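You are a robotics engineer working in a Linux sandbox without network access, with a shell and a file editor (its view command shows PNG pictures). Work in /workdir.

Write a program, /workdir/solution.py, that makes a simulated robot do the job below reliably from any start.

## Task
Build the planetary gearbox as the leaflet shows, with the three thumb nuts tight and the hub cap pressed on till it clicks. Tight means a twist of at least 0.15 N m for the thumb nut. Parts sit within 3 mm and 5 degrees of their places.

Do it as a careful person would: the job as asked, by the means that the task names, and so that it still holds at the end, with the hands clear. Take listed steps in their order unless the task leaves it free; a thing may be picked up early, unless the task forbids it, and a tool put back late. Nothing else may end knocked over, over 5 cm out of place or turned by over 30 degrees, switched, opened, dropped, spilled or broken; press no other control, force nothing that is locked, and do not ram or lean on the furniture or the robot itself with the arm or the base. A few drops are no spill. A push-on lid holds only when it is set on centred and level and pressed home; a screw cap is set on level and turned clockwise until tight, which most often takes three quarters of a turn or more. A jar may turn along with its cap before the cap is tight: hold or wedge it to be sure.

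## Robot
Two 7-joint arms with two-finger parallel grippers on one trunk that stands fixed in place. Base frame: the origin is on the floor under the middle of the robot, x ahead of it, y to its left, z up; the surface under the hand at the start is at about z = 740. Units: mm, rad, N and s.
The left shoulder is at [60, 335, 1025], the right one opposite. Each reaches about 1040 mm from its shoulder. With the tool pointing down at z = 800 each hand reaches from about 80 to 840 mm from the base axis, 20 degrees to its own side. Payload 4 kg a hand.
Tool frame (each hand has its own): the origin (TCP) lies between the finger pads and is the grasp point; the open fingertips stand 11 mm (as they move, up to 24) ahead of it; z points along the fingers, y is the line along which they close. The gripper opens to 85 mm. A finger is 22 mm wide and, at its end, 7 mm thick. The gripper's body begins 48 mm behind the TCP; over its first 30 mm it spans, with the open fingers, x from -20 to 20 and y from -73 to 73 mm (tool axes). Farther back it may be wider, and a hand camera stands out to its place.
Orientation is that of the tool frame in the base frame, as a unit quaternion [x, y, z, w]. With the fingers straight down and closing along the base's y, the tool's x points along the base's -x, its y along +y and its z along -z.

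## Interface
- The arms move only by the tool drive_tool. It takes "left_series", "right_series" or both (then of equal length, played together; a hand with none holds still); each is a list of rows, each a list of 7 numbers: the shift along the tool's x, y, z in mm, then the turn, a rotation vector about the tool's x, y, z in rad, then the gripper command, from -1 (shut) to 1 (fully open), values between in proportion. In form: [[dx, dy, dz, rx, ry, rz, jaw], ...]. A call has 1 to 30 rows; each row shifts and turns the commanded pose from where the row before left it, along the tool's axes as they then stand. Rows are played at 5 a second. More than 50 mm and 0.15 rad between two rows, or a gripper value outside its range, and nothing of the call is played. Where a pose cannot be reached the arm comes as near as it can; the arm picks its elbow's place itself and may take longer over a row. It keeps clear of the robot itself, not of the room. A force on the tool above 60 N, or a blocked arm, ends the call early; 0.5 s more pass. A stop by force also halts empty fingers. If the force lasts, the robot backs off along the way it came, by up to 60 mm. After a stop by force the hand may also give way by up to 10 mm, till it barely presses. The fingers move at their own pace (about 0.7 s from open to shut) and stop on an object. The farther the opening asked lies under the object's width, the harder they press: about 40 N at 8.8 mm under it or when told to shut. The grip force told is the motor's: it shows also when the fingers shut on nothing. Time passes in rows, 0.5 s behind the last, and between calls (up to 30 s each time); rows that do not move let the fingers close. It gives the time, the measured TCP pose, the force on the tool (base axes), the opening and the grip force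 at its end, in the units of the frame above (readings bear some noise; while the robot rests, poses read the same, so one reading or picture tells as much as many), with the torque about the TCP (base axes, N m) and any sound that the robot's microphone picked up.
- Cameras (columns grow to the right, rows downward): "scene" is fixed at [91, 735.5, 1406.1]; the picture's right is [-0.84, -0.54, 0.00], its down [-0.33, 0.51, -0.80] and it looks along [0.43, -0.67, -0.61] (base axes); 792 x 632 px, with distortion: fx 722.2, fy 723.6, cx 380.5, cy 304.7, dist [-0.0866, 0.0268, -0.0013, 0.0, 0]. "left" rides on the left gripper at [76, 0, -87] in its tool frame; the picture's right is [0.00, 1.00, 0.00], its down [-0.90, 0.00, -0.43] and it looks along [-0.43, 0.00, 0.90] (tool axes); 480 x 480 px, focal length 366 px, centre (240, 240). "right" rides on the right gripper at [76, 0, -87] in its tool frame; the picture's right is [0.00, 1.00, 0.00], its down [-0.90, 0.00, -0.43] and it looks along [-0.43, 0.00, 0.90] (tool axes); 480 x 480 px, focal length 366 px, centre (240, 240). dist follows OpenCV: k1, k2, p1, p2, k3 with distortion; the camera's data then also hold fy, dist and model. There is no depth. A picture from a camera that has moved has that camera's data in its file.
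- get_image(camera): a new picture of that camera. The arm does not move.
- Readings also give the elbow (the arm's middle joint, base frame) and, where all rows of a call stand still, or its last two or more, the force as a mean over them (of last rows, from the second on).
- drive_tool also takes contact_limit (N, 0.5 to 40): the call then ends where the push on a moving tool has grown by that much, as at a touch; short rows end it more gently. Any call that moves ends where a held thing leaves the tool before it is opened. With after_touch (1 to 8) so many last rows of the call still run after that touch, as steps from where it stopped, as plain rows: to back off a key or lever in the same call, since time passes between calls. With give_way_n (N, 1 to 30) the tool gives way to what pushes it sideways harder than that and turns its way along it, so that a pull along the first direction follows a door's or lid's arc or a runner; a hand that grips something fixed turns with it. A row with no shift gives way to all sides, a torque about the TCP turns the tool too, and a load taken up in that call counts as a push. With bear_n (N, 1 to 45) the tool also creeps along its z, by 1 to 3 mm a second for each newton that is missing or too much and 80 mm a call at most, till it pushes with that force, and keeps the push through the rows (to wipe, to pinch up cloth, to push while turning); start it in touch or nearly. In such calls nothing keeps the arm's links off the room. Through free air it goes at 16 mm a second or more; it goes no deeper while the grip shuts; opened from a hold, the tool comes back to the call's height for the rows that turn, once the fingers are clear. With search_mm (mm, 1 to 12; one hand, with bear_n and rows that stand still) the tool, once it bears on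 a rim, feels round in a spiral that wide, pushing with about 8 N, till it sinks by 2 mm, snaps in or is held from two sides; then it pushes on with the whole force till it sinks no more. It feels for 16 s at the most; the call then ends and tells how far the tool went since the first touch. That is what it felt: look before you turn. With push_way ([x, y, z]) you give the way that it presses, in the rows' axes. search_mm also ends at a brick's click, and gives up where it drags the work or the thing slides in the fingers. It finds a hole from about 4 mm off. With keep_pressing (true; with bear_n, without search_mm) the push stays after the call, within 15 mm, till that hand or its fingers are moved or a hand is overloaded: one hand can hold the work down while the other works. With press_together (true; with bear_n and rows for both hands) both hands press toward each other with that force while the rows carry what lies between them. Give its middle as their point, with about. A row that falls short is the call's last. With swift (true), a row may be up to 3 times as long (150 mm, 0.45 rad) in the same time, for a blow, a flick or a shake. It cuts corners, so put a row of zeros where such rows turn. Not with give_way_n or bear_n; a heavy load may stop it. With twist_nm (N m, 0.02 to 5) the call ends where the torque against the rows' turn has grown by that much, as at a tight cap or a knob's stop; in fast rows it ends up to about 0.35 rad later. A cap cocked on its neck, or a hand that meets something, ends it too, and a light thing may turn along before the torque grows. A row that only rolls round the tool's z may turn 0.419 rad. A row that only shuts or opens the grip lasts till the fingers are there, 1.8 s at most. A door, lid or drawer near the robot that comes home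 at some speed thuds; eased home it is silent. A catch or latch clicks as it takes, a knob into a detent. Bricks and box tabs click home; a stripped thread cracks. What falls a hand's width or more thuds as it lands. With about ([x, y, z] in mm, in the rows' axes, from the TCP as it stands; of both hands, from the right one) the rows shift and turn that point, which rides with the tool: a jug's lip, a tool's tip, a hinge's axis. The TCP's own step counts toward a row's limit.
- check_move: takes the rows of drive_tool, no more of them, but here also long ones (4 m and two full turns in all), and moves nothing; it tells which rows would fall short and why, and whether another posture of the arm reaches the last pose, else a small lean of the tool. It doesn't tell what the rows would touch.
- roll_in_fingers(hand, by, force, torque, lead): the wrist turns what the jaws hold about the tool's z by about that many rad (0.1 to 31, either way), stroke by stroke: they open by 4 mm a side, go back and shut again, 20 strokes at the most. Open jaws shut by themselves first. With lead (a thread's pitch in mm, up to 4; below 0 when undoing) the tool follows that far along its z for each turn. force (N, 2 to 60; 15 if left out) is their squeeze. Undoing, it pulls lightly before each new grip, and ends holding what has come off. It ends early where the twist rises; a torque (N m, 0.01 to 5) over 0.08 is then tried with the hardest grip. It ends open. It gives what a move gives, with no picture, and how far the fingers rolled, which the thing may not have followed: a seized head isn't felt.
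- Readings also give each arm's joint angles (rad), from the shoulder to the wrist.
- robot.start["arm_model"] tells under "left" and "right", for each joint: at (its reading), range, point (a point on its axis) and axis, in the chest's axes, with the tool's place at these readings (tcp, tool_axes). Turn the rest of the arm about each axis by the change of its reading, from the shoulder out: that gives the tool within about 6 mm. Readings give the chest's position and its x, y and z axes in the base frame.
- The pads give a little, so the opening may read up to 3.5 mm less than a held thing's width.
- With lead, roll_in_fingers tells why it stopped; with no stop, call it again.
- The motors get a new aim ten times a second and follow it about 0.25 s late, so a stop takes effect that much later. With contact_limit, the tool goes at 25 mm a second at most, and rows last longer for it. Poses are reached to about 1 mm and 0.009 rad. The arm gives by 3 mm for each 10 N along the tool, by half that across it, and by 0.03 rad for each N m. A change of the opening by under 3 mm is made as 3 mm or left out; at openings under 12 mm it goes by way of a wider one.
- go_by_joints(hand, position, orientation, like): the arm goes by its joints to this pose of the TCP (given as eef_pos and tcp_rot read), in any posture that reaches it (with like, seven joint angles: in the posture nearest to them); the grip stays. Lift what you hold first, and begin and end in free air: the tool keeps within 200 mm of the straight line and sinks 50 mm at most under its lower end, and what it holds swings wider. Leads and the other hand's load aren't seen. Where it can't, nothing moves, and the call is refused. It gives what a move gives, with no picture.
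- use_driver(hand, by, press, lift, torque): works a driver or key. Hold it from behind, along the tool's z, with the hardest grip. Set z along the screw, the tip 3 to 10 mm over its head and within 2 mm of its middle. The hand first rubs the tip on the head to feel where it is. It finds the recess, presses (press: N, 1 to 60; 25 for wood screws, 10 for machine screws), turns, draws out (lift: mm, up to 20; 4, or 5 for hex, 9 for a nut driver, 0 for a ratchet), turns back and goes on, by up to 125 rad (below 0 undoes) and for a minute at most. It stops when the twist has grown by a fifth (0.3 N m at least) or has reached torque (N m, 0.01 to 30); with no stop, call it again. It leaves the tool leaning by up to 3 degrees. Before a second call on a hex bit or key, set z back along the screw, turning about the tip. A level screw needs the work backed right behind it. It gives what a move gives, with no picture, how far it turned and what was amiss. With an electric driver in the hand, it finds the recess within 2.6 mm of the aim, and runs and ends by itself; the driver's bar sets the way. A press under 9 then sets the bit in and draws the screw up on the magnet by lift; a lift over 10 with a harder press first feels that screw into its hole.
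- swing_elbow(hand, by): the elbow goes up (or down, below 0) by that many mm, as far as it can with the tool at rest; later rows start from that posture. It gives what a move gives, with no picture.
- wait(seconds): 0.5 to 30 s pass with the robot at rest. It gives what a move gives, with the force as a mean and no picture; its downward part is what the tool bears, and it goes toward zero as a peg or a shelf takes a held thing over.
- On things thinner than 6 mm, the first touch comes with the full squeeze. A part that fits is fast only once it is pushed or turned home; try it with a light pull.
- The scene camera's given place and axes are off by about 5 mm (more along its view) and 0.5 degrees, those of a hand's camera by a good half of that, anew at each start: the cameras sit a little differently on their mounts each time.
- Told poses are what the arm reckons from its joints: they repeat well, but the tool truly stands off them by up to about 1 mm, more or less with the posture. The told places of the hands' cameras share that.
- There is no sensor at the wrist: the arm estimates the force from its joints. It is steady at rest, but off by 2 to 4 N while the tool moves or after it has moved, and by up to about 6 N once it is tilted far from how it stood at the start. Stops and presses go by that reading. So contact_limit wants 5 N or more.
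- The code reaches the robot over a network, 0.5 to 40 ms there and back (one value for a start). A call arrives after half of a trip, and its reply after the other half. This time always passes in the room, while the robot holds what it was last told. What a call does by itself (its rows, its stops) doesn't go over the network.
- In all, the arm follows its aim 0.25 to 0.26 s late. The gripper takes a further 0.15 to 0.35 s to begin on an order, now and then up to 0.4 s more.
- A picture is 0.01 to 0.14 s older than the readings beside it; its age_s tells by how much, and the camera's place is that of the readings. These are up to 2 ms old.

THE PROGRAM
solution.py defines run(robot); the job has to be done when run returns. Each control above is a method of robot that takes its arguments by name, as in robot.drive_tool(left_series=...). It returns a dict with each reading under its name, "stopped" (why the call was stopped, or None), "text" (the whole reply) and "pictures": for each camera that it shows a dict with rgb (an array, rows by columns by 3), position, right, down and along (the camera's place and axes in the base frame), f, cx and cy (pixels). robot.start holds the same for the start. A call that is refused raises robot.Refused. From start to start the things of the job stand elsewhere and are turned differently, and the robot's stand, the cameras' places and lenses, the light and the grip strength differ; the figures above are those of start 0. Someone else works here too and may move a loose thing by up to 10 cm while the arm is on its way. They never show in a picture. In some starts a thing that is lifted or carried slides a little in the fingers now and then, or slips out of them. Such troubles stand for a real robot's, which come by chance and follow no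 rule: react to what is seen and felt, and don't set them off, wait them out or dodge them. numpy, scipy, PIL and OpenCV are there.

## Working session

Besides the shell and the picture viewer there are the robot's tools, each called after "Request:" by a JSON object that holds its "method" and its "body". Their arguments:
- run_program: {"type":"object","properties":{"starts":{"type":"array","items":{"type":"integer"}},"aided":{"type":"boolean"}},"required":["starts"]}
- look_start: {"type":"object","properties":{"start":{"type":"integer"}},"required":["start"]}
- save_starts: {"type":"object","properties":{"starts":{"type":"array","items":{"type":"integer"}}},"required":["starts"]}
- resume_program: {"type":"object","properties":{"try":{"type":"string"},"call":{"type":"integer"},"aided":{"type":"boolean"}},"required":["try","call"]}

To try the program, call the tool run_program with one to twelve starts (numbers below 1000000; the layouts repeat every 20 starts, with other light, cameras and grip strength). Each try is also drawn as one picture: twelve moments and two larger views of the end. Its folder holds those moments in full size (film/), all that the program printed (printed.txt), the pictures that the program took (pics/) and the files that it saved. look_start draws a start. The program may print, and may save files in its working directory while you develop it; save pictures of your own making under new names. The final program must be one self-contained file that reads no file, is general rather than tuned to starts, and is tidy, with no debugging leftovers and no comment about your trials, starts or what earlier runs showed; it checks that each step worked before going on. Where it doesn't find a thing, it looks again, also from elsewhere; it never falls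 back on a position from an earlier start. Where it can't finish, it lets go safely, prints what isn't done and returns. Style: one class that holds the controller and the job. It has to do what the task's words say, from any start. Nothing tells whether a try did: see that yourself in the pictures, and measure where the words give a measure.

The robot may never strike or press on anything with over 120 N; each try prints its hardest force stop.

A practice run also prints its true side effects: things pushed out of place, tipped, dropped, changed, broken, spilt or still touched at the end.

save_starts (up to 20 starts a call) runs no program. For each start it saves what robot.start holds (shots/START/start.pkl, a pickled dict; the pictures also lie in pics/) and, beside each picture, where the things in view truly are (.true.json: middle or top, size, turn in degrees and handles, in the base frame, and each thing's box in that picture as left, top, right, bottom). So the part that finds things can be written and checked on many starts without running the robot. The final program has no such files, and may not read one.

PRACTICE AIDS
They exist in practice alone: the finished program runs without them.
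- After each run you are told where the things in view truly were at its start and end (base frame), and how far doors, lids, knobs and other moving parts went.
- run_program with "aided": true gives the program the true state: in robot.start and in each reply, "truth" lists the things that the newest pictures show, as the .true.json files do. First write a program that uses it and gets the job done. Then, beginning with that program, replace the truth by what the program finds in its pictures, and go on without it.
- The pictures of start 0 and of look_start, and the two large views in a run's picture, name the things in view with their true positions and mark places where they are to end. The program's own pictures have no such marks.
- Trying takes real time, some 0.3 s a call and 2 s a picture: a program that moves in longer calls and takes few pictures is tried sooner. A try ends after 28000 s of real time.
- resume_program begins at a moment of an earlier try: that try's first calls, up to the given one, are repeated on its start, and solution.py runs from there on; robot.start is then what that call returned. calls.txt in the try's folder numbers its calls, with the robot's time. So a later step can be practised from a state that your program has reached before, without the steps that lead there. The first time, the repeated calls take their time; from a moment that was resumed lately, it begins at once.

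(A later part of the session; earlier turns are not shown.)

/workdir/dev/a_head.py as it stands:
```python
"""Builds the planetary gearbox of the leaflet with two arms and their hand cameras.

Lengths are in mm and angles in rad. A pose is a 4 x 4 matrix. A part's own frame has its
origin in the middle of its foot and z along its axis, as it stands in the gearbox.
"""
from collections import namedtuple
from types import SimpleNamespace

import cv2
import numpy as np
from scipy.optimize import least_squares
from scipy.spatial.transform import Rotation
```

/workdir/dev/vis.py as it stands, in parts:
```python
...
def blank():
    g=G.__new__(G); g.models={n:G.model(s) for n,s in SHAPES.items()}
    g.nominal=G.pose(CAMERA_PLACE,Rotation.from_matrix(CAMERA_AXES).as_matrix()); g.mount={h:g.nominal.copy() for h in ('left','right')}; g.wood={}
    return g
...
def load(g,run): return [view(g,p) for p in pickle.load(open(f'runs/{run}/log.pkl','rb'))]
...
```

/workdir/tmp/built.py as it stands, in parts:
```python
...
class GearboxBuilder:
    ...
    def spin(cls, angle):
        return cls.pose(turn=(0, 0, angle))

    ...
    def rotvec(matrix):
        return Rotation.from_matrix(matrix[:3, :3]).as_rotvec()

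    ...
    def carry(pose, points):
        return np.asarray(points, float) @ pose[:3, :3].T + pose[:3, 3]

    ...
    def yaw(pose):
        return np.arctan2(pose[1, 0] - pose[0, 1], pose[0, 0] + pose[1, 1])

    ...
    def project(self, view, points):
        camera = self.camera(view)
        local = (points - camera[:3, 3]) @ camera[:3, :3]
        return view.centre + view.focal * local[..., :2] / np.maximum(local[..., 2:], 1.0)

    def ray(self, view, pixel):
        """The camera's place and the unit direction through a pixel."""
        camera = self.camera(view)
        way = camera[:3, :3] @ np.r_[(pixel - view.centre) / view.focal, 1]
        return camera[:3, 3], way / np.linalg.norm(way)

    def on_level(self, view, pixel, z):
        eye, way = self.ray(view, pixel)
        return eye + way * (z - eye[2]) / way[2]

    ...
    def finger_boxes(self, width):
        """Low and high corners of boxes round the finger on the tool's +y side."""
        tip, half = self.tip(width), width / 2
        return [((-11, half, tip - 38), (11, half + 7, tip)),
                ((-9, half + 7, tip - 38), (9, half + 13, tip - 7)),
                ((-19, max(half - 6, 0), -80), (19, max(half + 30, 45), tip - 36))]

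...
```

View /workdir/tmp/a.png

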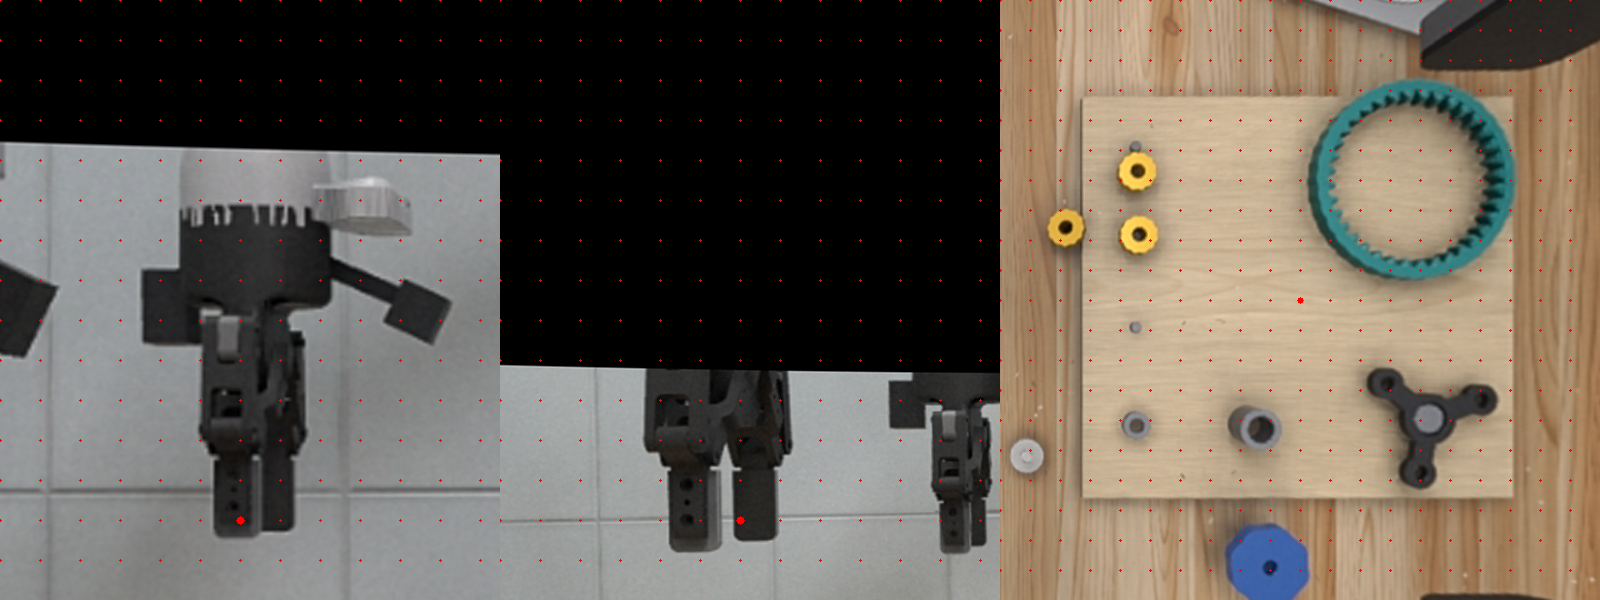

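```bash
cd /workdir; cat > dev/a_const.py <<'EOF'
Lobed = namedtuple("Lobed", "count corners")  # the corners of one lobe, as (degrees, radius)
# edges names those of a solid's edges that show in pictures: (f)oot, (t)op, (s)ides
Solid = namedtuple("Solid", "foot top outer inner edges x y", defaults=(0, "fts", 0, 0))
Rim = namedtuple("Rim", "z outline x y", defaults=(0, 0))
# fold: in how many turns about its axis a shape looks the same (0: in all)
Shape = namedtuple("Shape", "colour fold solids rims gap", defaults=((), 1.0))
Fit = namedtuple("Fit", "pose support count")

UP = np.array([0.0, 0.0, 1.0])
TABLE = 740.0
BOARD_TOP = TABLE + 9
SIDE = {"left": 1, "right": -1}
OTHER = {"left": "right", "right": "left"}

# The robot
DOWN = np.diag([-1.0, 1.0, -1.0, 1.0])
FINGER_REACH = ((0, 21, 34, 51, 68, 85), (24.2, 24.2, 23.2, 20.7, 17.0, 11.0))
CAMERA_PLACE = (76.3, 0.0, -87.2)
CAMERA_AXES = ((0, -0.9024, -0.4309), (1, 0, 0), (0, -0.4309, 0.9024))
SHOULDER = (60.0, 335.0, 1025.0)
WRIST_BEHIND_TCP = 309.4
ARM_LENGTH = 731.0

# Pictures
FAINT_EDGE = 0.03
MAP_CORNER, MAP_CELL, MAP_SIZE = np.array([150.0, -700.0]), 2.0, (400, 700)

# The things of the job
PINS = [(36 * np.cos(a), 36 * np.sin(a)) for a in np.radians([90, 210, 330])]
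SCREWS = [(x, y) for x in (-65, 65) for y in (-65, 65)]
PLATE_EDGE = Lobed(4, [(41.08, 103.48), (43.6, 105.86), (46.4, 105.86), (48.92, 103.48)])
BOARD_EDGE = Lobed(2, [(42.955, 198.12), (137.045, 198.12)])
TEETH = Lobed(12, [(-7.6, 14.3), (-6.3, 17.6), (-2.0, 20.5), (2.0, 20.5), (6.3, 17.6), (7.6, 14.3)])
RING_TEETH = Lobed(36, [(-3.2, 57.8), (-2.2, 54.0), (-0.7, 51.6), (0.7, 51.6), (2.2, 54.0), (3.2, 57.8)])
SOCKET = Lobed(6, [(0, 7.4)])
KNURL = Lobed(12, [(-15, 11.6), (0, 12.5)])
WHEEL_EDGE = Lobed(8, [(-22.5, 22.9), (-12, 23.7), (-4, 24.9), (4, 24.9), (12, 23.7)])
SPIDER_ARMS = Lobed(3, [(67, 16), (77.5, 28.5), (102.5, 28.5), (113, 16), (130, 16), (150, 16), (170, 16)])
SHAPES = {
    "plate": Shape("grey", 1, [Solid(0, 7.6, PLATE_EDGE, 0, "t")] + [Solid(8, 50, 3.8, 0, "s", *p) for p in PINS],
                   [Rim(9.9, 65.15), Rim(9.9, 58.15), Rim(16.1, 2.8)] + [Rim(7.0, 4.2, *p) for p in SCREWS]
                   + [Rim(52, 2.95, *p) for p in PINS] + [Rim(8.6, 6.3, *p) for p in PINS + [(0, 0)]], 2.0),
    "board": Shape("wood", 2, [Solid(0, 9, BOARD_EDGE, 0, "t")], (), 5.0),
    "bearing": Shape("grey", 0, [Solid(0, 7, 11, 4)], [Rim(z, r) for z in (0, 7) for r in (9.5, 6.1)], 0.8),
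    "sun": Shape("yellow", 6, [Solid(0, 7, 14.3, 11.2, "f"), Solid(7, 14, 14.3, 0, "t"),
                               Solid(2, 11.5, TEETH, 14, "ft"), Solid(14, 25, 10, SOCKET, "ts")]),
    "planet": Shape("orange", 12, [Solid(0, 7, 14.3, 11.2, "f"), Solid(7, 14, 14.3, 7.7, "ft"),
                                   Solid(2, 11.5, TEETH, 14, "ft")]),
    "ring": Shape("teal", 36, [Solid(0, 14, 64.8, 57.8, "ft"), Solid(2, 11.5, 60, RING_TEETH, "ft")], (), 1.5),
    "spacer": Shape("grey", 0, [Solid(0, 18, 7, 4.3)], (), 0.7),
    "spider": Shape("grey", 3, [Solid(0, 8, SPIDER_ARMS, 10, "ft")] + [Solid(0, 8, 10.5, 4.8, "fts", *p) for p in PINS]),
    "nut": Shape("yellow", 12, [Solid(0, 4, 8, 4.3, "fs"), Solid(4, 14, KNURL, 4.3)], (), 0.8),
    "wheel": Shape("blue", 8, [Solid(0, 11, 6.5, 0, "fs"), Solid(11, 35, 7.8, 0, "fs"), Solid(35, 47, WHEEL_EDGE, 4.4)]),
    "cap": Shape("grey", 0, [Solid(0, 5, 4, 0, "fs"), Solid(5, 15, 11, 0, "fs")], [Rim(14, 11), Rim(15, 10)], 0.8),
}
TWO_FACED = ("bearing", "ring", "spacer", "spider")
# Pegs and holders of the parts boards, from a board's middle
FIXTURES = {
    "left": [(-105, y) for y in (-90, -30, 30, 90)] + [(35, y) for y in (-70, 10, 90)],
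    "right": [(-110, y) for y in (-85, -20, 40, 100)] + [(-30, -85), (88, -78)],
}


class Unfinished(Exception):
    """The job cannot go on."""


class GearboxBuilder:
    """The controller of both arms and the job."""

    def __init__(self, robot):
        self.robot = robot
        self.reading = robot.start
        self.models = {name: self.model(shape) for name, shape in SHAPES.items()}
        self.nominal_mount = self.pose(CAMERA_PLACE, Rotation.from_matrix(CAMERA_AXES).as_matrix())
        self.mount = dict.fromkeys(SIDE, self.nominal_mount)
        self.aim = {hand: self.tool(hand) for hand in SIDE}
        self.opening = dict.fromkeys(SIDE, 85.0)
        self.wood = {}
        self.plate = None
        self.plate_seen_by = {}
        self.boards = []
        self.sightings = []
        self.built = []

EOF
cat > dev/d_move.py <<'EOF'
    # ------------------------------------------------------------------ moving

    def tool(self, hand):
        return self.pose(self.reading[hand + "_eef_pos"], Rotation.from_quat(self.reading[hand + "_tcp_rot"]).as_matrix())

    def width(self, hand):
        return self.reading[hand + "_width"]

    def upright(self, hand, position, turn=0.0):
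        """The tool pointing down, turned by so much from the middle of the wrist's range."""
        return self.pose(position) @ self.spin(SIDE[hand] * np.pi / 2 + turn) @ DOWN

    def wrist_turn(self, hand, tool):
        """The tool's rotation vector from the middle of the wrist's range."""
        return self.rotvec(tool @ self.upright(hand, (0, 0, 0)).T)

    @staticmethod
    def reach_left(hand, tool):
        """How much farther the arm could stretch at this pose."""
        wrist = tool[:3, 3] - WRIST_BEHIND_TCP * tool[:3, 2]
        return ARM_LENGTH - np.linalg.norm(wrist - np.array(SHOULDER) * (1, SIDE[hand], 1))

    def path(self, hand, start, goal, step):
        """Poses on the straight way to the goal, turning through the middle of the wrist's range."""
        turns = np.array([self.wrist_turn(hand, start), self.wrist_turn(hand, goal)])
        shift = goal[:3, 3] - start[:3, 3]
        count = max(1, int(np.ceil(max(np.linalg.norm(shift) / step, np.linalg.norm(turns[1] - turns[0]) / 0.145))))
        middle = self.upright(hand, (0, 0, 0))
        return [self.pose(start[:3, 3] + shift * s, turns[0] + (turns[1] - turns[0]) * s) @ middle
                for s in np.arange(1, count + 1) / count]

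    def rows(self, hand, poses):
        jaw = float(np.clip(self.opening[hand] / 42.5 - 1, -1, 1))
        steps = [np.linalg.inv(a) @ b for a, b in zip([self.aim[hand]] + poses, poses)]
        return [[*map(float, s[:3, 3]), *map(float, self.rotvec(s)), jaw] for s in steps]

    def move(self, hand, *goals, step=45.0, opening=None, rest=0, **options):
        """Drives through the goals in straight lines. Returns why it stopped early, or None."""
        if opening is not None:
            self.opening[hand] = opening
        poses = [self.aim[hand]]
        for goal in goals:
            poses += self.path(hand, poses[-1], goal, step)
        poses = poses[1:] + [poses[-1]] * rest
        for first in range(0, len(poses), 30):
            part = poses[first:first + 30]
            self.reading = self.robot.drive_tool(**{hand + "_series": self.rows(hand, part)}, **options)
            stopped, there = self.reading["stopped"], self.tool(hand)
            way = part[-1][:3, 3] - self.aim[hand][:3, 3]
            off = np.linalg.norm(there[:3, 3] - part[-1][:3, 3]) + 100 * np.linalg.norm(self.rotvec(there @ part[-1].T))
            if stopped and "contact_limit" in options and len(goals) == 1:
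                short = np.clip((part[-1] - there)[:3, 3] @ way / (way @ way + 1e-9), 0, 1)
                self.aim[hand] = self.pose(-short * way) @ part[-1]
            elif stopped or off > 6:
                self.aim[hand] = there
                stopped = stopped or "the pose was not reached"
            else:
                self.aim[hand] = part[-1]
            if stopped:
                return stopped
        return None

    def travel(self, hand, goal, height, **options):
        """Goes to the goal by way of a safe height of the TCP."""
        here = self.aim[hand]
        over = [self.pose((0, 0, max(height - p[2, 3], 0))) @ p for p in (here, goal)]
        ways = [p for p, q in zip(over, (here, goal)) if p[2, 3] - q[2, 3] > 1]
        return self.move(hand, *ways, goal, **options)

    def park(self, hand):
        spot = self.upright(hand, (400, SIDE[hand] * 390, 1000))
        if np.linalg.norm(self.aim[hand][:3, 3] - spot[:3, 3]) > 10:
            self.travel(hand, spot, 880, opening=85)

    def look(self, hand):
        picture = self.robot.get_image(camera=hand)["pictures"][hand]
        axes = Rotation.from_matrix(np.array([picture["right"], picture["down"], picture["along"]]).T).as_matrix()
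        tool = self.pose(self.reading[hand + "_eef_pos"], axes @ self.nominal_mount[:3, :3].T)
        return self.make_view(hand, picture, tool, self.width(hand))

    def look_at(self, hand, place, offset, turn=0.0):
        """Takes a picture with the place at this offset from the TCP, in the tool's axes."""
        self.travel(hand, self.upright(hand, place, turn) @ self.pose(-np.array(offset)), self.safe_height(), opening=85, rest=1)
        return self.look(hand)

    def safe_height(self):
        return 850.0

EOF
cat > dev/e_survey.py <<'EOF'
    # ------------------------------------------------------------------ finding things

    def mask(self, view, colour):
        """The pixels of one of the parts' colours, judged against the colour of the wood."""
        red, yellow = np.moveaxis(view.hue - self.wood[view.hand], 2, 0)
        found = {"orange": (red > 0.36) & (red > 0.65 * yellow),
                 "yellow": yellow - np.maximum(red, 0) > 0.36,
                 "teal": (red < -0.45) & (yellow > red + 0.3),
                 "blue": (yellow < -0.42) & (yellow <= red + 0.3)}
        coloured = np.any(list(found.values()), axis=0)
        found["grey"] = (red + yellow < -0.2) & ~coloured
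        found["wood"] = ~(coloured | found["grey"])
        return found[colour].astype(np.uint8)

    def finger_mask(self, view, margin=2.0):
        mask = np.zeros(view.light.shape, np.uint8)
        for low, high in self.finger_boxes(view.width):
            corners = np.array(np.meshgrid(*zip(np.array(low) - margin, np.array(high) + margin))).reshape(3, -1).T
            for side in ((1, 1, 1), (1, -1, 1)):
                pixels = self.project(view, self.carry(view.tool, corners * side))
                cv2.fillConvexPoly(mask, cv2.convexHull(pixels.round().astype(np.int32)), 1)
        return mask

    def blobs(self, view, colour, level=BOARD_TOP + 7):
        """Patches of a colour: their place, area in mm², outline and looks."""
        hidden = self.finger_mask(view)
        mask = cv2.morphologyEx(self.mask(view, colour) & (1 - hidden), cv2.MORPH_CLOSE, np.ones((3, 3), np.uint8))
        mask = cv2.morphologyEx(mask, cv2.MORPH_OPEN, np.ones((3, 3), np.uint8))
        wood = self.mask(view, "wood")
        cv2.rectangle(hidden, (0, 0), hidden.shape[::-1], 1, 3)
        found = []
        for outline in cv2.findContours(mask, cv2.RETR_EXTERNAL, cv2.CHAIN_APPROX_SIMPLE)[0]:
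            filled = cv2.drawContours(np.zeros_like(mask), [outline], -1, 1, -1)
            moments = cv2.moments(filled, True)
            if moments["m00"] < 12:
                continue
            pixel = np.array([moments["m10"], moments["m01"]]) / moments["m00"]
            place, camera = self.on_level(view, pixel, level), self.camera(view)
            around = cv2.dilate(filled, np.ones((11, 11), np.uint8)) > filled
            light = view.light[filled > 0] / np.median(view.light[around])
            found.append(SimpleNamespace(
                colour=colour, place=place, pixel=pixel, filled=filled,
                area=moments["m00"] * ((place - camera[:3, 3]) @ camera[:3, 2] / view.focal) ** 2,
                whole=not hidden[around].any(), on_wood=wood[around].mean(),
                bright=np.percentile(light, 80), dark=(light < 0.55).mean()))
        return found

    def top_view(self, views, colour):
        """A map of the table: the share of the views of each cell that show this colour there."""
        cells = np.dstack(np.meshgrid(*map(np.arange, MAP_SIZE), indexing="ij")) * MAP_CELL + MAP_CORNER
        points = np.dstack([cells, np.full(MAP_SIZE, TABLE + 7)])
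        shown, seen = np.zeros(MAP_SIZE), np.zeros(MAP_SIZE)
        for view in views:
            grid = self.project(view, points).astype(np.float32)
            clear = 1 - self.finger_mask(view, 5)
            seen += cv2.remap(clear, grid, None, cv2.INTER_NEAREST)
            shown += cv2.remap(self.mask(view, colour) & clear, grid, None, cv2.INTER_NEAREST)
        return (shown / np.maximum(seen, 1)).astype(np.float32), seen > 0

    def survey(self, hand, x=490.0):
        """Pictures of this hand's half of the table from above."""
        self.park(OTHER[hand])
        views = []
        for y in (400, 210, 20):
            self.travel(hand, self.upright(hand, (x, SIDE[hand] * y, 1065)), 900, opening=85, rest=1)
            views.append(self.look(hand))
        if hand not in self.wood:
            hues = np.vstack([v.hue[(v.light > 50) & (v.hue.sum(2) > 0.15)] for v in views])
            self.wood[hand] = np.median(hues, axis=0)
        return views

    def note_sightings(self, views):
        """Lists the patches that may be parts, each from the view that shows it best."""
        found = []
        for view in views:
            for colour in ("grey", "yellow", "orange", "teal", "blue"):
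                for blob in self.blobs(view, colour):
                    on_plate = self.plate is not None and np.linalg.norm(blob.place[:2] - self.plate[:2, 3]) < 110
                    if blob.on_wood > 0.4 or on_plate:
                        slant = np.linalg.norm(blob.place[:2] - self.camera(view)[:2, 3])
                        found.append((slant + 1000 * (not blob.whole), len(found), blob))
        kept = []
        for _, _, blob in sorted(found):
            if all(other.colour != blob.colour or np.linalg.norm(other.place - blob.place) > 5 + 0.55 * other.area ** 0.5
                   for other in kept):
                blob.filled, blob.not_a = None, set()
                kept.append(blob)
        return kept

    def find_plate(self, views):
        """The plate's rough pose: a grey square with wood all round it."""
        grey, _ = self.top_view(views, "grey")
        radius = np.hypot(*np.mgrid[-62:63, -62:63]) * MAP_CELL
        inside, outside = radius < 76, (radius > 110) & (radius < 124)
        score = cv2.filter2D(grey, -1, inside / inside.sum() - 1.5 * outside / outside.sum())
        middle = np.array(np.unravel_index(score.argmax(), MAP_SIZE)) * MAP_CELL + MAP_CORNER
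        view = min(views, key=lambda v: np.linalg.norm(self.project(v, np.r_[middle, TABLE]) - v.centre + (0, 70)))
        fits = [self.fit("plate", self.pose((*middle, TABLE), (0, 0, angle)), [view], (9, 9, 3, 0.005, 0.005, 0.15),
                         (9, 6, 4, 3, 2, 1.5, 1, 1)) for angle in np.radians(np.arange(0, 90, 10))]
        return max(fits, key=lambda f: f.support)

    def find_board(self, side, views):
        """A parts board, first by the pattern of its pegs and then by its edges."""
        spots = np.array([b.place[:2] for b in self.sightings if b.area < 3000])
        pegs = np.array(FIXTURES[side], float)
        guesses = []
        for angle in np.radians(np.arange(0, 360, 2.5)):
            turned = pegs @ self.spin(angle)[:2, :2].T
            middles = (spots[:, None] - turned).reshape(-1, 2)
            gaps = np.linalg.norm((middles[:, None] + turned)[:, :, None] - spots, axis=3).min(2)
            votes = np.exp(-0.5 * (gaps / 6) ** 2).sum(1)
            guesses.append((-votes.max(), angle, *middles[votes.argmax()]))
        fits = [self.fit("board", self.pose((x, y, TABLE), (0, 0, angle)), views, (6, 6, 0.1, 1e-4, 1e-4, 0.04),
                         (5, 4, 3, 2, 2, 1.5)) for _, angle, x, y in sorted(guesses)[:6]]
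        return max(fits, key=lambda f: f.support)

    def plate_in(self, view, guess):
        """The plate's pose in one close view, trying each way that its pins may point."""
        guess = self.fit("plate", guess, [view], (7, 7, 6, 0.008, 0.008, 0.05), (12, 9, 6, 4, 3, 2)).pose
        fits = [self.fit("plate", guess @ self.spin(k * np.pi / 2), [view], (3, 3, 3, 0.01, 0.01, 0.02), (2, 1.5, 1, 1, 1))
                for k in range(4)]
        return max(fits, key=lambda f: f.support)

    def solve_mount(self, hand, views, fits):
        """Works out how the camera sits on its hand, and where the plate is, from its views."""
        marks = np.array([(*p, 8) for p in SCREWS] + [(*p, 30) for p in PINS])
        seen = [self.project(view, self.carry(fit.pose, marks)) for view, fit in zip(views, fits)]
        first = self.pose((*fits[0].pose[:2, 3], TABLE), (0, 0, self.yaw(fits[0].pose)))

        def unpack(x):
            self.mount[hand] = self.nominal_mount @ self.pose(x[:3], x[3:6] / 100)
            return first @ self.pose(x[6:9], x[9:] / 100)

        def misses(x):
            points = self.carry(unpack(x), marks)
            pixels = np.concatenate([(self.project(view, points) - target).ravel() for view, target in zip(views, seen)])
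            return np.r_[pixels / 0.5, x / (3, 3, 3, 0.5, 0.5, 0.5, 50, 50, 0.2, 0.15, 0.15, 50)]

        result = least_squares(misses, np.zeros(12))
        return unpack(result.x), 0.5 * np.sqrt(np.mean(result.fun[:-12] ** 2))

    def calibrate(self, hand):
        self.park(OTHER[hand])
        middle, side = self.plate[:3, 3], SIDE[hand]
        views, fits = [], []
        for turn, offset in ((-1.2, (-30, 0, 180)), (-1.2, (5, 0, 95)), (0, (5, 0, 95)), (1.4, (5, 0, 95))):
            view = self.look_at(hand, middle, offset, side * turn)
            fit = self.plate_in(view, fits[-1].pose if fits else self.plate)
            if fit.support > 0.4:
                views.append(view)
                fits.append(fit)
        if len(views) < 3:
            raise Unfinished("the plate could not be measured")
        self.plate, error = self.solve_mount(hand, views, fits)
        self.plate_seen_by[hand] = self.plate
        return error

    def outline_of(self, name, pose, view, shape, corner=(0, 0)):
        """The pixels that a part covers, in a window of that shape with that corner."""
        mask = np.zeros(shape, np.uint8)
        for hull in self.models[name].hulls:
            pixels = self.project(view, self.carry(pose, hull)) - corner
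            cv2.fillConvexPoly(mask, cv2.convexHull((pixels * 8).astype(np.int32)), 1, cv2.LINE_8, 3)
        return mask

    def meet(self, views, pixels):
        """The point nearest to the rays through one pixel of each view."""
        rays = [self.ray(view, pixel) for view, pixel in zip(views, pixels)]
        across = [np.eye(3) - np.outer(way, way) for _, way in rays]
        return np.linalg.solve(sum(across), sum(a @ eye for a, (eye, _) in zip(across, rays)))

    def attitudes(self, name):
        """Rotations that cover the ways in which a part may lie, the level ones first."""
        tilts = [0] if name in TWO_FACED else [0, 180]
        if name not in ("ring", "spider"):
            tilts += range(18, 91 if name in TWO_FACED else 163, 18)
        return [self.pose(turn=np.radians(tilt) * np.array([np.cos(a), np.sin(a), 0]))
                for tilt in tilts
                for a in np.linspace(0, 2 * np.pi, max(1, round(18 * np.sin(np.radians(tilt)))), endpoint=False)]

    def recognise(self, name, views, blobs):
        """The pose of a part from its patch in two or more views, however it lies."""
        model = self.models[name]
        middle = self.meet(views, [blob.pixel for blob in blobs])
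        windows = []
        for view, blob in zip(views, blobs):
            x, y, w, h = cv2.boundingRect(blob.filled)
            windows.append((view, np.pad(blob.filled[y:y + h, x:x + w], 25), np.array([x - 25, y - 25])))

        def overlap(pose):
            masks = [(self.outline_of(name, pose, view, patch.shape, corner), patch) for view, patch, corner in windows]
            return sum((a & b).sum() for a, b in masks) / sum((a | b).sum() for a, b in masks)

        def centred(attitude):
            pose = self.pose(middle) @ attitude @ self.pose(-model.middle)
            moments = [(cv2.moments(self.outline_of(name, pose, view, patch.shape, corner), True), corner)
                       for view, patch, corner in windows]
            pixels = [np.array([m["m10"], m["m01"]]) / max(m["m00"], 1) + corner for m, corner in moments]
            return self.pose(middle - self.meet(views, pixels)) @ pose

        def merit(fit):
            return (fit.support - 0.2) * fit.count ** 0.5 * (0.5 + overlap(fit.pose))

        fold = model.shape.fold
        phases = [self.spin(a) for a in np.linspace(0, 2 * np.pi / max(fold, 1), {0: 1, 3: 12, 6: 6}.get(fold, 3), endpoint=False)]
        poses = [centred(attitude) for attitude in self.attitudes(name)] if name != "spider" else [centred(np.eye(4))]
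        poses = poses[:2] + sorted(poses[2:], key=overlap, reverse=True)[:6 if fold else 16]
        slack = (4, 4, 4, 0.2, 0.2, 0.2)
        fits = [self.fit(name, pose @ phase, views, slack, (4, 3, 2, 1.5)) for pose in poses for phase in phases]
        fits = [self.fit(name, fit.pose, views, slack, (2, 1.5, 1, 1, 1, 1)) for fit in sorted(fits, key=merit)[-5:]]
        best = max(fits, key=merit)
        if name in TWO_FACED and best.pose[2, 2] < 0:
            best = best._replace(pose=best.pose @ self.pose((0, 0, model.height), (0, np.pi, 0)))
        return best, overlap(best.pose)

EOF
cat > dev/X_log.py <<'EOF'

import pickle, time
np.set_printoptions(suppress=True, linewidth=200, precision=2)


class Dev(GearboxBuilder):
    log = []
    tag = ''

    def make_view(self, hand, picture, tool, width):
        v = super().make_view(hand, picture, tool, width)
        self.log.append(dict(hand=hand, rgb=cv2.imencode('.png', picture['rgb'])[1], f=picture['f'], cx=picture['cx'], cy=picture['cy'], tool=tool, width=width, tag=self.tag, t=self.reading['t']))
        return v

    def save(self):
        pickle.dump(dict(log=self.log, mount=self.mount, wood=self.wood, plate=self.plate, boards=self.boards), open('log.pkl', 'wb'))

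EOF
cat > dev/E3.py <<'EOF'
def run(robot):
    g = Dev(robot)
    try:
        g.tag = 'survey'
        V = g.survey('right') + g.survey('left')
        f = g.find_plate(V); g.plate = f.pose
        g.sightings = g.note_sightings(V)
        B = [g.find_board(s, V) for s in SIDE]; g.boards = [b.pose for b in B]
        print('plate', f.pose[:2, 3], round(f.support, 2), 'boards', [(b.pose[:2, 3].round(), round(b.support, 2)) for b in B])
        for h in SIDE:
            g.tag = 'calib'
            e = g.calibrate(h); print(h, round(e, 2), g.plate[:3, 3])
            S = [b for b in g.note_sightings(V) if (b.place[1] > g.plate[1, 3] - 80) == (h == 'left') and np.linalg.norm(b.place[:2] - g.plate[:2, 3]) > 90 and 90 < b.area and b.whole]
            S.sort(key=lambda b: -b.place[1] * SIDE[h]); nb = 0; el = 0
            for b in S:
                if b.colour == 'grey' and b.dark > .3 and 300 < b.area < 600:
                    nb += 1
                    if nb > 1: continue
                g.tag = ('part', b.colour, b.place, b.area)
                k = 1.5 if b.area > 2500 else 1
                g.look_at(h, b.place, (55, -30, 88 * k)); g.look_at(h, b.place, (0, 35, 88 * k))
                el = max(el, abs(g.reading[h + '_elbow'][1]))
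            print('elbow', el)
    finally:
        g.save()
EOF
cat > dev/build.sh <<'EOF'
#!/bin/sh
# usage: build.sh [experiment file]; without one builds the final program
cd /workdir
if [ -n "$1" ]; then cat dev/a_head.py dev/a_const.py $(LC_ALL=C ls dev/[b-u]_*.py) dev/X_log.py "$@" > solution.py
else cat dev/a_head.py dev/a_const.py $(LC_ALL=C ls dev/[b-u]_*.py) dev/z_tail.py > solution.py; fi
python3 -m py_compile solution.py
EOF
chmod +x dev/build.sh; dev/build.sh dev/E3.py
cat >> dev/vis.py <<'EOF'
def load2(run):
    d=pickle.load(open(f'runs/{run}/log.pkl','rb')); g=blank(); g.mount=d['mount']; g.wood=d['wood']; g.plate=d['plate']; g.boards=d['boards']; g.built=[]; g.d=d
    class Lazy:
        tags=[p['tag'] for p in d['log']]
        def __len__(s): return len(d['log'])
        def __getitem__(s,i):
            if isinstance(i,slice): return [s[k] for k in range(*i.indices(len(s)))]
            p=dict(d['log'][i]); p['rgb']=cv2.imdecode(p['rgb'],1); v=g.make_view(p['hand'],p,p['tool'],p['width']); v.rgb=p['rgb']; v.tag=p['tag']; v.t=p['t']; return v
    return g,Lazy()
EOF
cat > tmp/t4.py <<'EOF'
__import__('sys').path.insert(0,'/workdir/dev')
from vis import *
import time
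for run in ('007_start8','007_start1','007_start3','007_start13'):
    g=blank(); V=load(g,run); S=[V[i] for i in (0,1,2,7,8,9)]; g.plate=None
    for h in SIDE: g.wood[h]=np.median(np.vstack([v.hue[(v.light > 50) & (v.hue.sum(2) > 0.15)] for v in S if v.hand==h]),axis=0)
    t=time.time(); f=g.find_plate(S); g.plate=f.pose; g.sightings=g.note_sightings(S); B=[g.find_board(s,S) for s in SIDE]
    print(run,f.pose[:3,3],round(f.support,2),[(b.pose[:2,3],round(np.degrees(g.yaw(b.pose)),1),round(b.support,2)) for b in B],len(g.sightings),round(time.time()-t,1))
    for h,vs in (('left',V[2:7]),('right',V[9:14])):
        fits=[g.plate_in(v,g.plate) for v in vs]; P,e=g.solve_mount(h,vs,fits); D=np.linalg.inv(g.nominal)@g.mount[h]
        print('  ',h,[round(f.support,2) for f in fits],P[:3,3],round(np.degrees(g.yaw(P)),2),round(e,2),D[:3,3],np.degrees(g.rotvec(D)))
EOF
python3 tmp/t4.py
```

```text
007_start8 [533.28  34.28 744.63] 0.61 [(array([463.65, 301.28]), np.float64(0.2), 0.54), (array([ 457.58, -227.56]), np.float64(0.3), 0.53)] 45 1.6Traceback (most recent call last):
  File "/workdir/tmp/t4.py", line 10, in <module>
    fits=[g.plate_in(v,g.plate) for v in vs]; P,e=g.solve_mount(h,vs,fits); D=np.linalg.inv(g.nominal)@g.mount[h]
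                                                  ~~~~~~~~~~~~~^^^^^^^^^^^
  File "/workdir/tmp/built.py", line 570, in solve_mount
    result = least_squares(misses, np.zeros(12))
    return func(*args, **kwargs)
    vector_fun = VectorFunction(
        fun_wrapped,
    ...<6 lines>...
        workers=workers
    )
    self._update_fun()
    ~~~~~~~~~~~~~~~~^^
    self.f = self.fun_wrapped(xp_copy(self.x))
             ~~~~~~~~~~~~~~~~^^^^^^^^^^^^^^^^^
    return np.atleast_1d(self.fun(x))
                         ~~~~~~~~^^^
    return self.f(x, *self.args, **self.kwargs)
           ~~~~~~^^^^^^^^^^^^^^^^^^^^^^^^^^^^^^
  File "/workdir/tmp/built.py", line 566, in misses
    points = self.carry(unpack(x), marks)
                        ~~~~~~^^^
  File "/workdir/tmp/built.py", line 562, in unpack
    self.mount[hand] = self.nominal_mount @ self.pose(x[:3], x[3:6] / 100)
                       ^^^^^^^^^^^^^^^^^^
AttributeError: 'GearboxBuilder' object has no attribute 'nominal_mount'
```

```bash
cd /workdir && ls dev tmp runs && cat dev/build.sh && cat dev/a_head.py dev/a_const.py dev/b_geom.py
```

```text
dev:
E1.py
E2.py
E3.py
X_log.py
a_const.py
a_head.py
b_geom.py
base.py
build.sh
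c_fit.py
d_move.py
e_survey.py
vis.py

runs:
002_start1
003_start0
004_start0
005_start0
006_start0
007_start1
007_start13
007_start3
007_start8
008_start4

tmp:
a.png
b.png
built.py
m0.png
m1.png
mos.py
rect.py
t1.py
t2.py
t3.py
t4.py
#!/bin/sh
# usage: build.sh [experiment file]; without one builds the final program
cd /workdir
if [ -n "$1" ]; then cat dev/a_head.py dev/a_const.py $(LC_ALL=C ls dev/[b-u]_*.py) dev/X_log.py "$@" > solution.py
else cat dev/a_head.py dev/a_const.py $(LC_ALL=C ls dev/[b-u]_*.py) dev/z_tail.py > solution.py; fi
python3 -m py_compile solution.py
"""Builds the planetary gearbox of the leaflet with two arms and their hand cameras.

Lengths are in mm and angles in rad. A pose is a 4 x 4 matrix. A part's own frame has its
origin in the middle of its foot and z along its axis, as it stands in the gearbox.
"""
from collections import namedtuple
from types import SimpleNamespace

import cv2
import numpy as np
from scipy.optimize import least_squares
from scipy.spatial.transform import Rotation

Lobed = namedtuple("Lobed", "count corners")  # the corners of one lobe, as (degrees, radius)
# edges names those of a solid's edges that show in pictures: (f)oot, (t)op, (s)ides
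Solid = namedtuple("Solid", "foot top outer inner edges x y", defaults=(0, "fts", 0, 0))
Rim = namedtuple("Rim", "z outline x y", defaults=(0, 0))
# fold: in how many turns about its axis a shape looks the same (0: in all)
Shape = namedtuple("Shape", "colour fold solids rims gap", defaults=((), 1.0))
Fit = namedtuple("Fit", "pose support count")

UP = np.array([0.0, 0.0, 1.0])
TABLE = 740.0
BOARD_TOP = TABLE + 9
SIDE = {"left": 1, "right": -1}
OTHER = {"left": "right", "right": "left"}

# The robot
DOWN = np.diag([-1.0, 1.0, -1.0, 1.0])
FINGER_REACH = ((0, 21, 34, 51, 68, 85), (24.2, 24.2, 23.2, 20.7, 17.0, 11.0))
CAMERA_PLACE = (76.3, 0.0, -87.2)
CAMERA_AXES = ((0, -0.9024, -0.4309), (1, 0, 0), (0, -0.4309, 0.9024))
SHOULDER = (60.0, 335.0, 1025.0)
WRIST_BEHIND_TCP = 309.4
ARM_LENGTH = 731.0

# Pictures
FAINT_EDGE = 0.03
MAP_CORNER, MAP_CELL, MAP_SIZE = np.array([150.0, -700.0]), 2.0, (400, 700)

# The things of the job
PINS = [(36 * np.cos(a), 36 * np.sin(a)) for a in np.radians([90, 210, 330])]
SCREWS = [(x, y) for x in (-65, 65) for y in (-65, 65)]
PLATE_EDGE = Lobed(4, [(41.08, 103.48), (43.6, 105.86), (46.4, 105.86), (48.92, 103.48)])
BOARD_EDGE = Lobed(2, [(42.955, 198.12), (137.045, 198.12)])
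TEETH = Lobed(12, [(-7.6, 14.3), (-6.3, 17.6), (-2.0, 20.5), (2.0, 20.5), (6.3, 17.6), (7.6, 14.3)])
RING_TEETH = Lobed(36, [(-3.2, 57.8), (-2.2, 54.0), (-0.7, 51.6), (0.7, 51.6), (2.2, 54.0), (3.2, 57.8)])
SOCKET = Lobed(6, [(0, 7.4)])
KNURL = Lobed(12, [(-15, 11.6), (0, 12.5)])
WHEEL_EDGE = Lobed(8, [(-22.5, 22.9), (-12, 23.7), (-4, 24.9), (4, 24.9), (12, 23.7)])
SPIDER_ARMS = Lobed(3, [(67, 16), (77.5, 28.5), (102.5, 28.5), (113, 16), (130, 16), (150, 16), (170, 16)])
SHAPES = {
    "plate": Shape("grey", 1, [Solid(0, 7.6, PLATE_EDGE, 0, "t")] + [Solid(8, 50, 3.8, 0, "s", *p) for p in PINS],
                   [Rim(9.9, 65.15), Rim(9.9, 58.15), Rim(16.1, 2.8)] + [Rim(7.0, 4.2, *p) for p in SCREWS]
                   + [Rim(52, 2.95, *p) for p in PINS] + [Rim(8.6, 6.3, *p) for p in PINS + [(0, 0)]], 2.0),
    "board": Shape("wood", 2, [Solid(0, 9, BOARD_EDGE, 0, "t")], (), 5.0),
    "bearing": Shape("grey", 0, [Solid(0, 7, 11, 4)], [Rim(z, r) for z in (0, 7) for r in (9.5, 6.1)], 0.8),
    "sun": Shape("yellow", 6, [Solid(0, 7, 14.3, 11.2, "f"), Solid(7, 14, 14.3, 0, "t"),
                               Solid(2, 11.5, TEETH, 14, "ft"), Solid(14, 25, 10, SOCKET, "ts")]),
    "planet": Shape("orange", 12, [Solid(0, 7, 14.3, 11.2, "f"), Solid(7, 14, 14.3, 7.7, "ft"),
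                                   Solid(2, 11.5, TEETH, 14, "ft")]),
    "ring": Shape("teal", 36, [Solid(0, 14, 64.8, 57.8, "ft"), Solid(2, 11.5, 60, RING_TEETH, "ft")], (), 1.5),
    "spacer": Shape("grey", 0, [Solid(0, 18, 7, 4.3)], (), 0.7),
    "spider": Shape("grey", 3, [Solid(0, 8, SPIDER_ARMS, 10, "ft")] + [Solid(0, 8, 10.5, 4.8, "fts", *p) for p in PINS]),
    "nut": Shape("yellow", 12, [Solid(0, 4, 8, 4.3, "fs"), Solid(4, 14, KNURL, 4.3)], (), 0.8),
    "wheel": Shape("blue", 8, [Solid(0, 11, 6.5, 0, "fs"), Solid(11, 35, 7.8, 0, "fs"), Solid(35, 47, WHEEL_EDGE, 4.4)]),
    "cap": Shape("grey", 0, [Solid(0, 5, 4, 0, "fs"), Solid(5, 15, 11, 0, "fs")], [Rim(14, 11), Rim(15, 10)], 0.8),
}
TWO_FACED = ("bearing", "ring", "spacer", "spider")
# Pegs and holders of the parts boards, from a board's middle
FIXTURES = {
    "left": [(-105, y) for y in (-90, -30, 30, 90)] + [(35, y) for y in (-70, 10, 90)],
    "right": [(-110, y) for y in (-85, -20, 40, 100)] + [(-30, -85), (88, -78)],
}


class Unfinished(Exception):
    """The job cannot go on."""


class GearboxBuilder:
    """The controller of both arms and the job."""

    def __init__(self, robot):
        self.robot = robot
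        self.reading = robot.start
        self.models = {name: self.model(shape) for name, shape in SHAPES.items()}
        self.nominal_mount = self.pose(CAMERA_PLACE, Rotation.from_matrix(CAMERA_AXES).as_matrix())
        self.mount = dict.fromkeys(SIDE, self.nominal_mount)
        self.aim = {hand: self.tool(hand) for hand in SIDE}
        self.opening = dict.fromkeys(SIDE, 85.0)
        self.wood = {}
        self.plate = None
        self.plate_seen_by = {}
        self.boards = []
        self.sightings = []
        self.built = []

    # ------------------------------------------------------------------ geometry

    @staticmethod
    def pose(shift=(0, 0, 0), turn=(0, 0, 0)):
        """The pose with this origin and this rotation (a vector or a matrix)."""
        turn = np.asarray(turn, float)
        out = np.eye(4)
        out[:3, :3] = turn if turn.ndim == 2 else cv2.Rodrigues(turn)[0]
        out[:3, 3] = shift
        return out

    @classmethod
    def spin(cls, angle):
        return cls.pose(turn=(0, 0, angle))

    @staticmethod
    def rotvec(matrix):
        return Rotation.from_matrix(matrix[:3, :3]).as_rotvec()

    @staticmethod
    def carry(pose, points):
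        return np.asarray(points, float) @ pose[:3, :3].T + pose[:3, 3]

    @staticmethod
    def wrap(angle, period=2 * np.pi):
        return (angle + period / 2) % period - period / 2

    @staticmethod
    def tilt(pose):
        return np.arccos(np.clip(pose[2, 2], -1, 1))

    @staticmethod
    def yaw(pose):
        return np.arctan2(pose[1, 0] - pose[0, 1], pose[0, 0] + pose[1, 1])

    @staticmethod
    def polygon(outline):
        """The corners of a radius or of a Lobed outline."""
        if isinstance(outline, Lobed):
            angle = np.radians([a + 360 * k / outline.count
                                for k in range(outline.count) for a, _ in outline.corners])
            radius = np.tile([r for _, r in outline.corners], outline.count)
        else:
            angle, radius = np.linspace(0, 2 * np.pi, 72, endpoint=False), outline
        return np.c_[radius * np.cos(angle), radius * np.sin(angle)]

    @classmethod
    def along_outline(cls, outline, gap):
        """Evenly spaced points on an outline, and its direction there."""
        corners = cls.polygon(outline)
        sides = np.roll(corners, -1, 0) - corners
        length = np.linalg.norm(sides, axis=1)
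        ends = np.cumsum(length)
        count = max(12, int(ends[-1] / gap))
        at = (np.arange(count) + 0.5) * ends[-1] / count
        k = np.searchsorted(ends, at)
        way = sides[k] / length[k, None]
        return corners[k] + way * (at - ends[k] + length[k])[:, None], way

    @classmethod
    def radii(cls, outline):
        """An outline's radius for each whole degree from -180 to 180."""
        points, _ = cls.along_outline(outline or 1e-3, 0.1)
        return np.interp(np.arange(-180, 181), np.degrees(np.arctan2(points[:, 1], points[:, 0])),
                         np.linalg.norm(points, axis=1), period=360)

    @classmethod
    def model(cls, shape):
        """What the camera can see of a shape: points on its edges, and its solids."""
        rims = [Rim(z, outline, s.x, s.y) for s in shape.solids for outline in (s.outer, s.inner)
                for z, key in ((s.foot, "f"), (s.top, "t")) if outline and key in s.edges]
        points, ways = [], []
        for rim in rims + list(shape.rims):
            xy, way = cls.along_outline(rim.outline, shape.gap)
            points.append(np.c_[xy + (rim.x, rim.y), np.full(len(xy), rim.z)])
            ways.append(np.c_[way, np.zeros(len(xy))])
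        hulls = []
        for s in shape.solids:
            xy = cls.along_outline(s.outer, 4.0)[0] + (s.x, s.y)
            hulls.append(np.vstack([np.c_[xy, np.full(len(xy), z)] for z in (s.foot, s.top)]))
        height = max(s.top for s in shape.solids)
        return SimpleNamespace(
            shape=shape, points=np.vstack(points), ways=np.vstack(ways), hulls=hulls,
            tables=[(s, cls.radii(s.outer), cls.radii(s.inner)) for s in shape.solids],
            height=height, middle=np.array([0, 0, height / 2]),
            radius=max(np.linalg.norm(h[:, :2], axis=1).max() for h in hulls))
```

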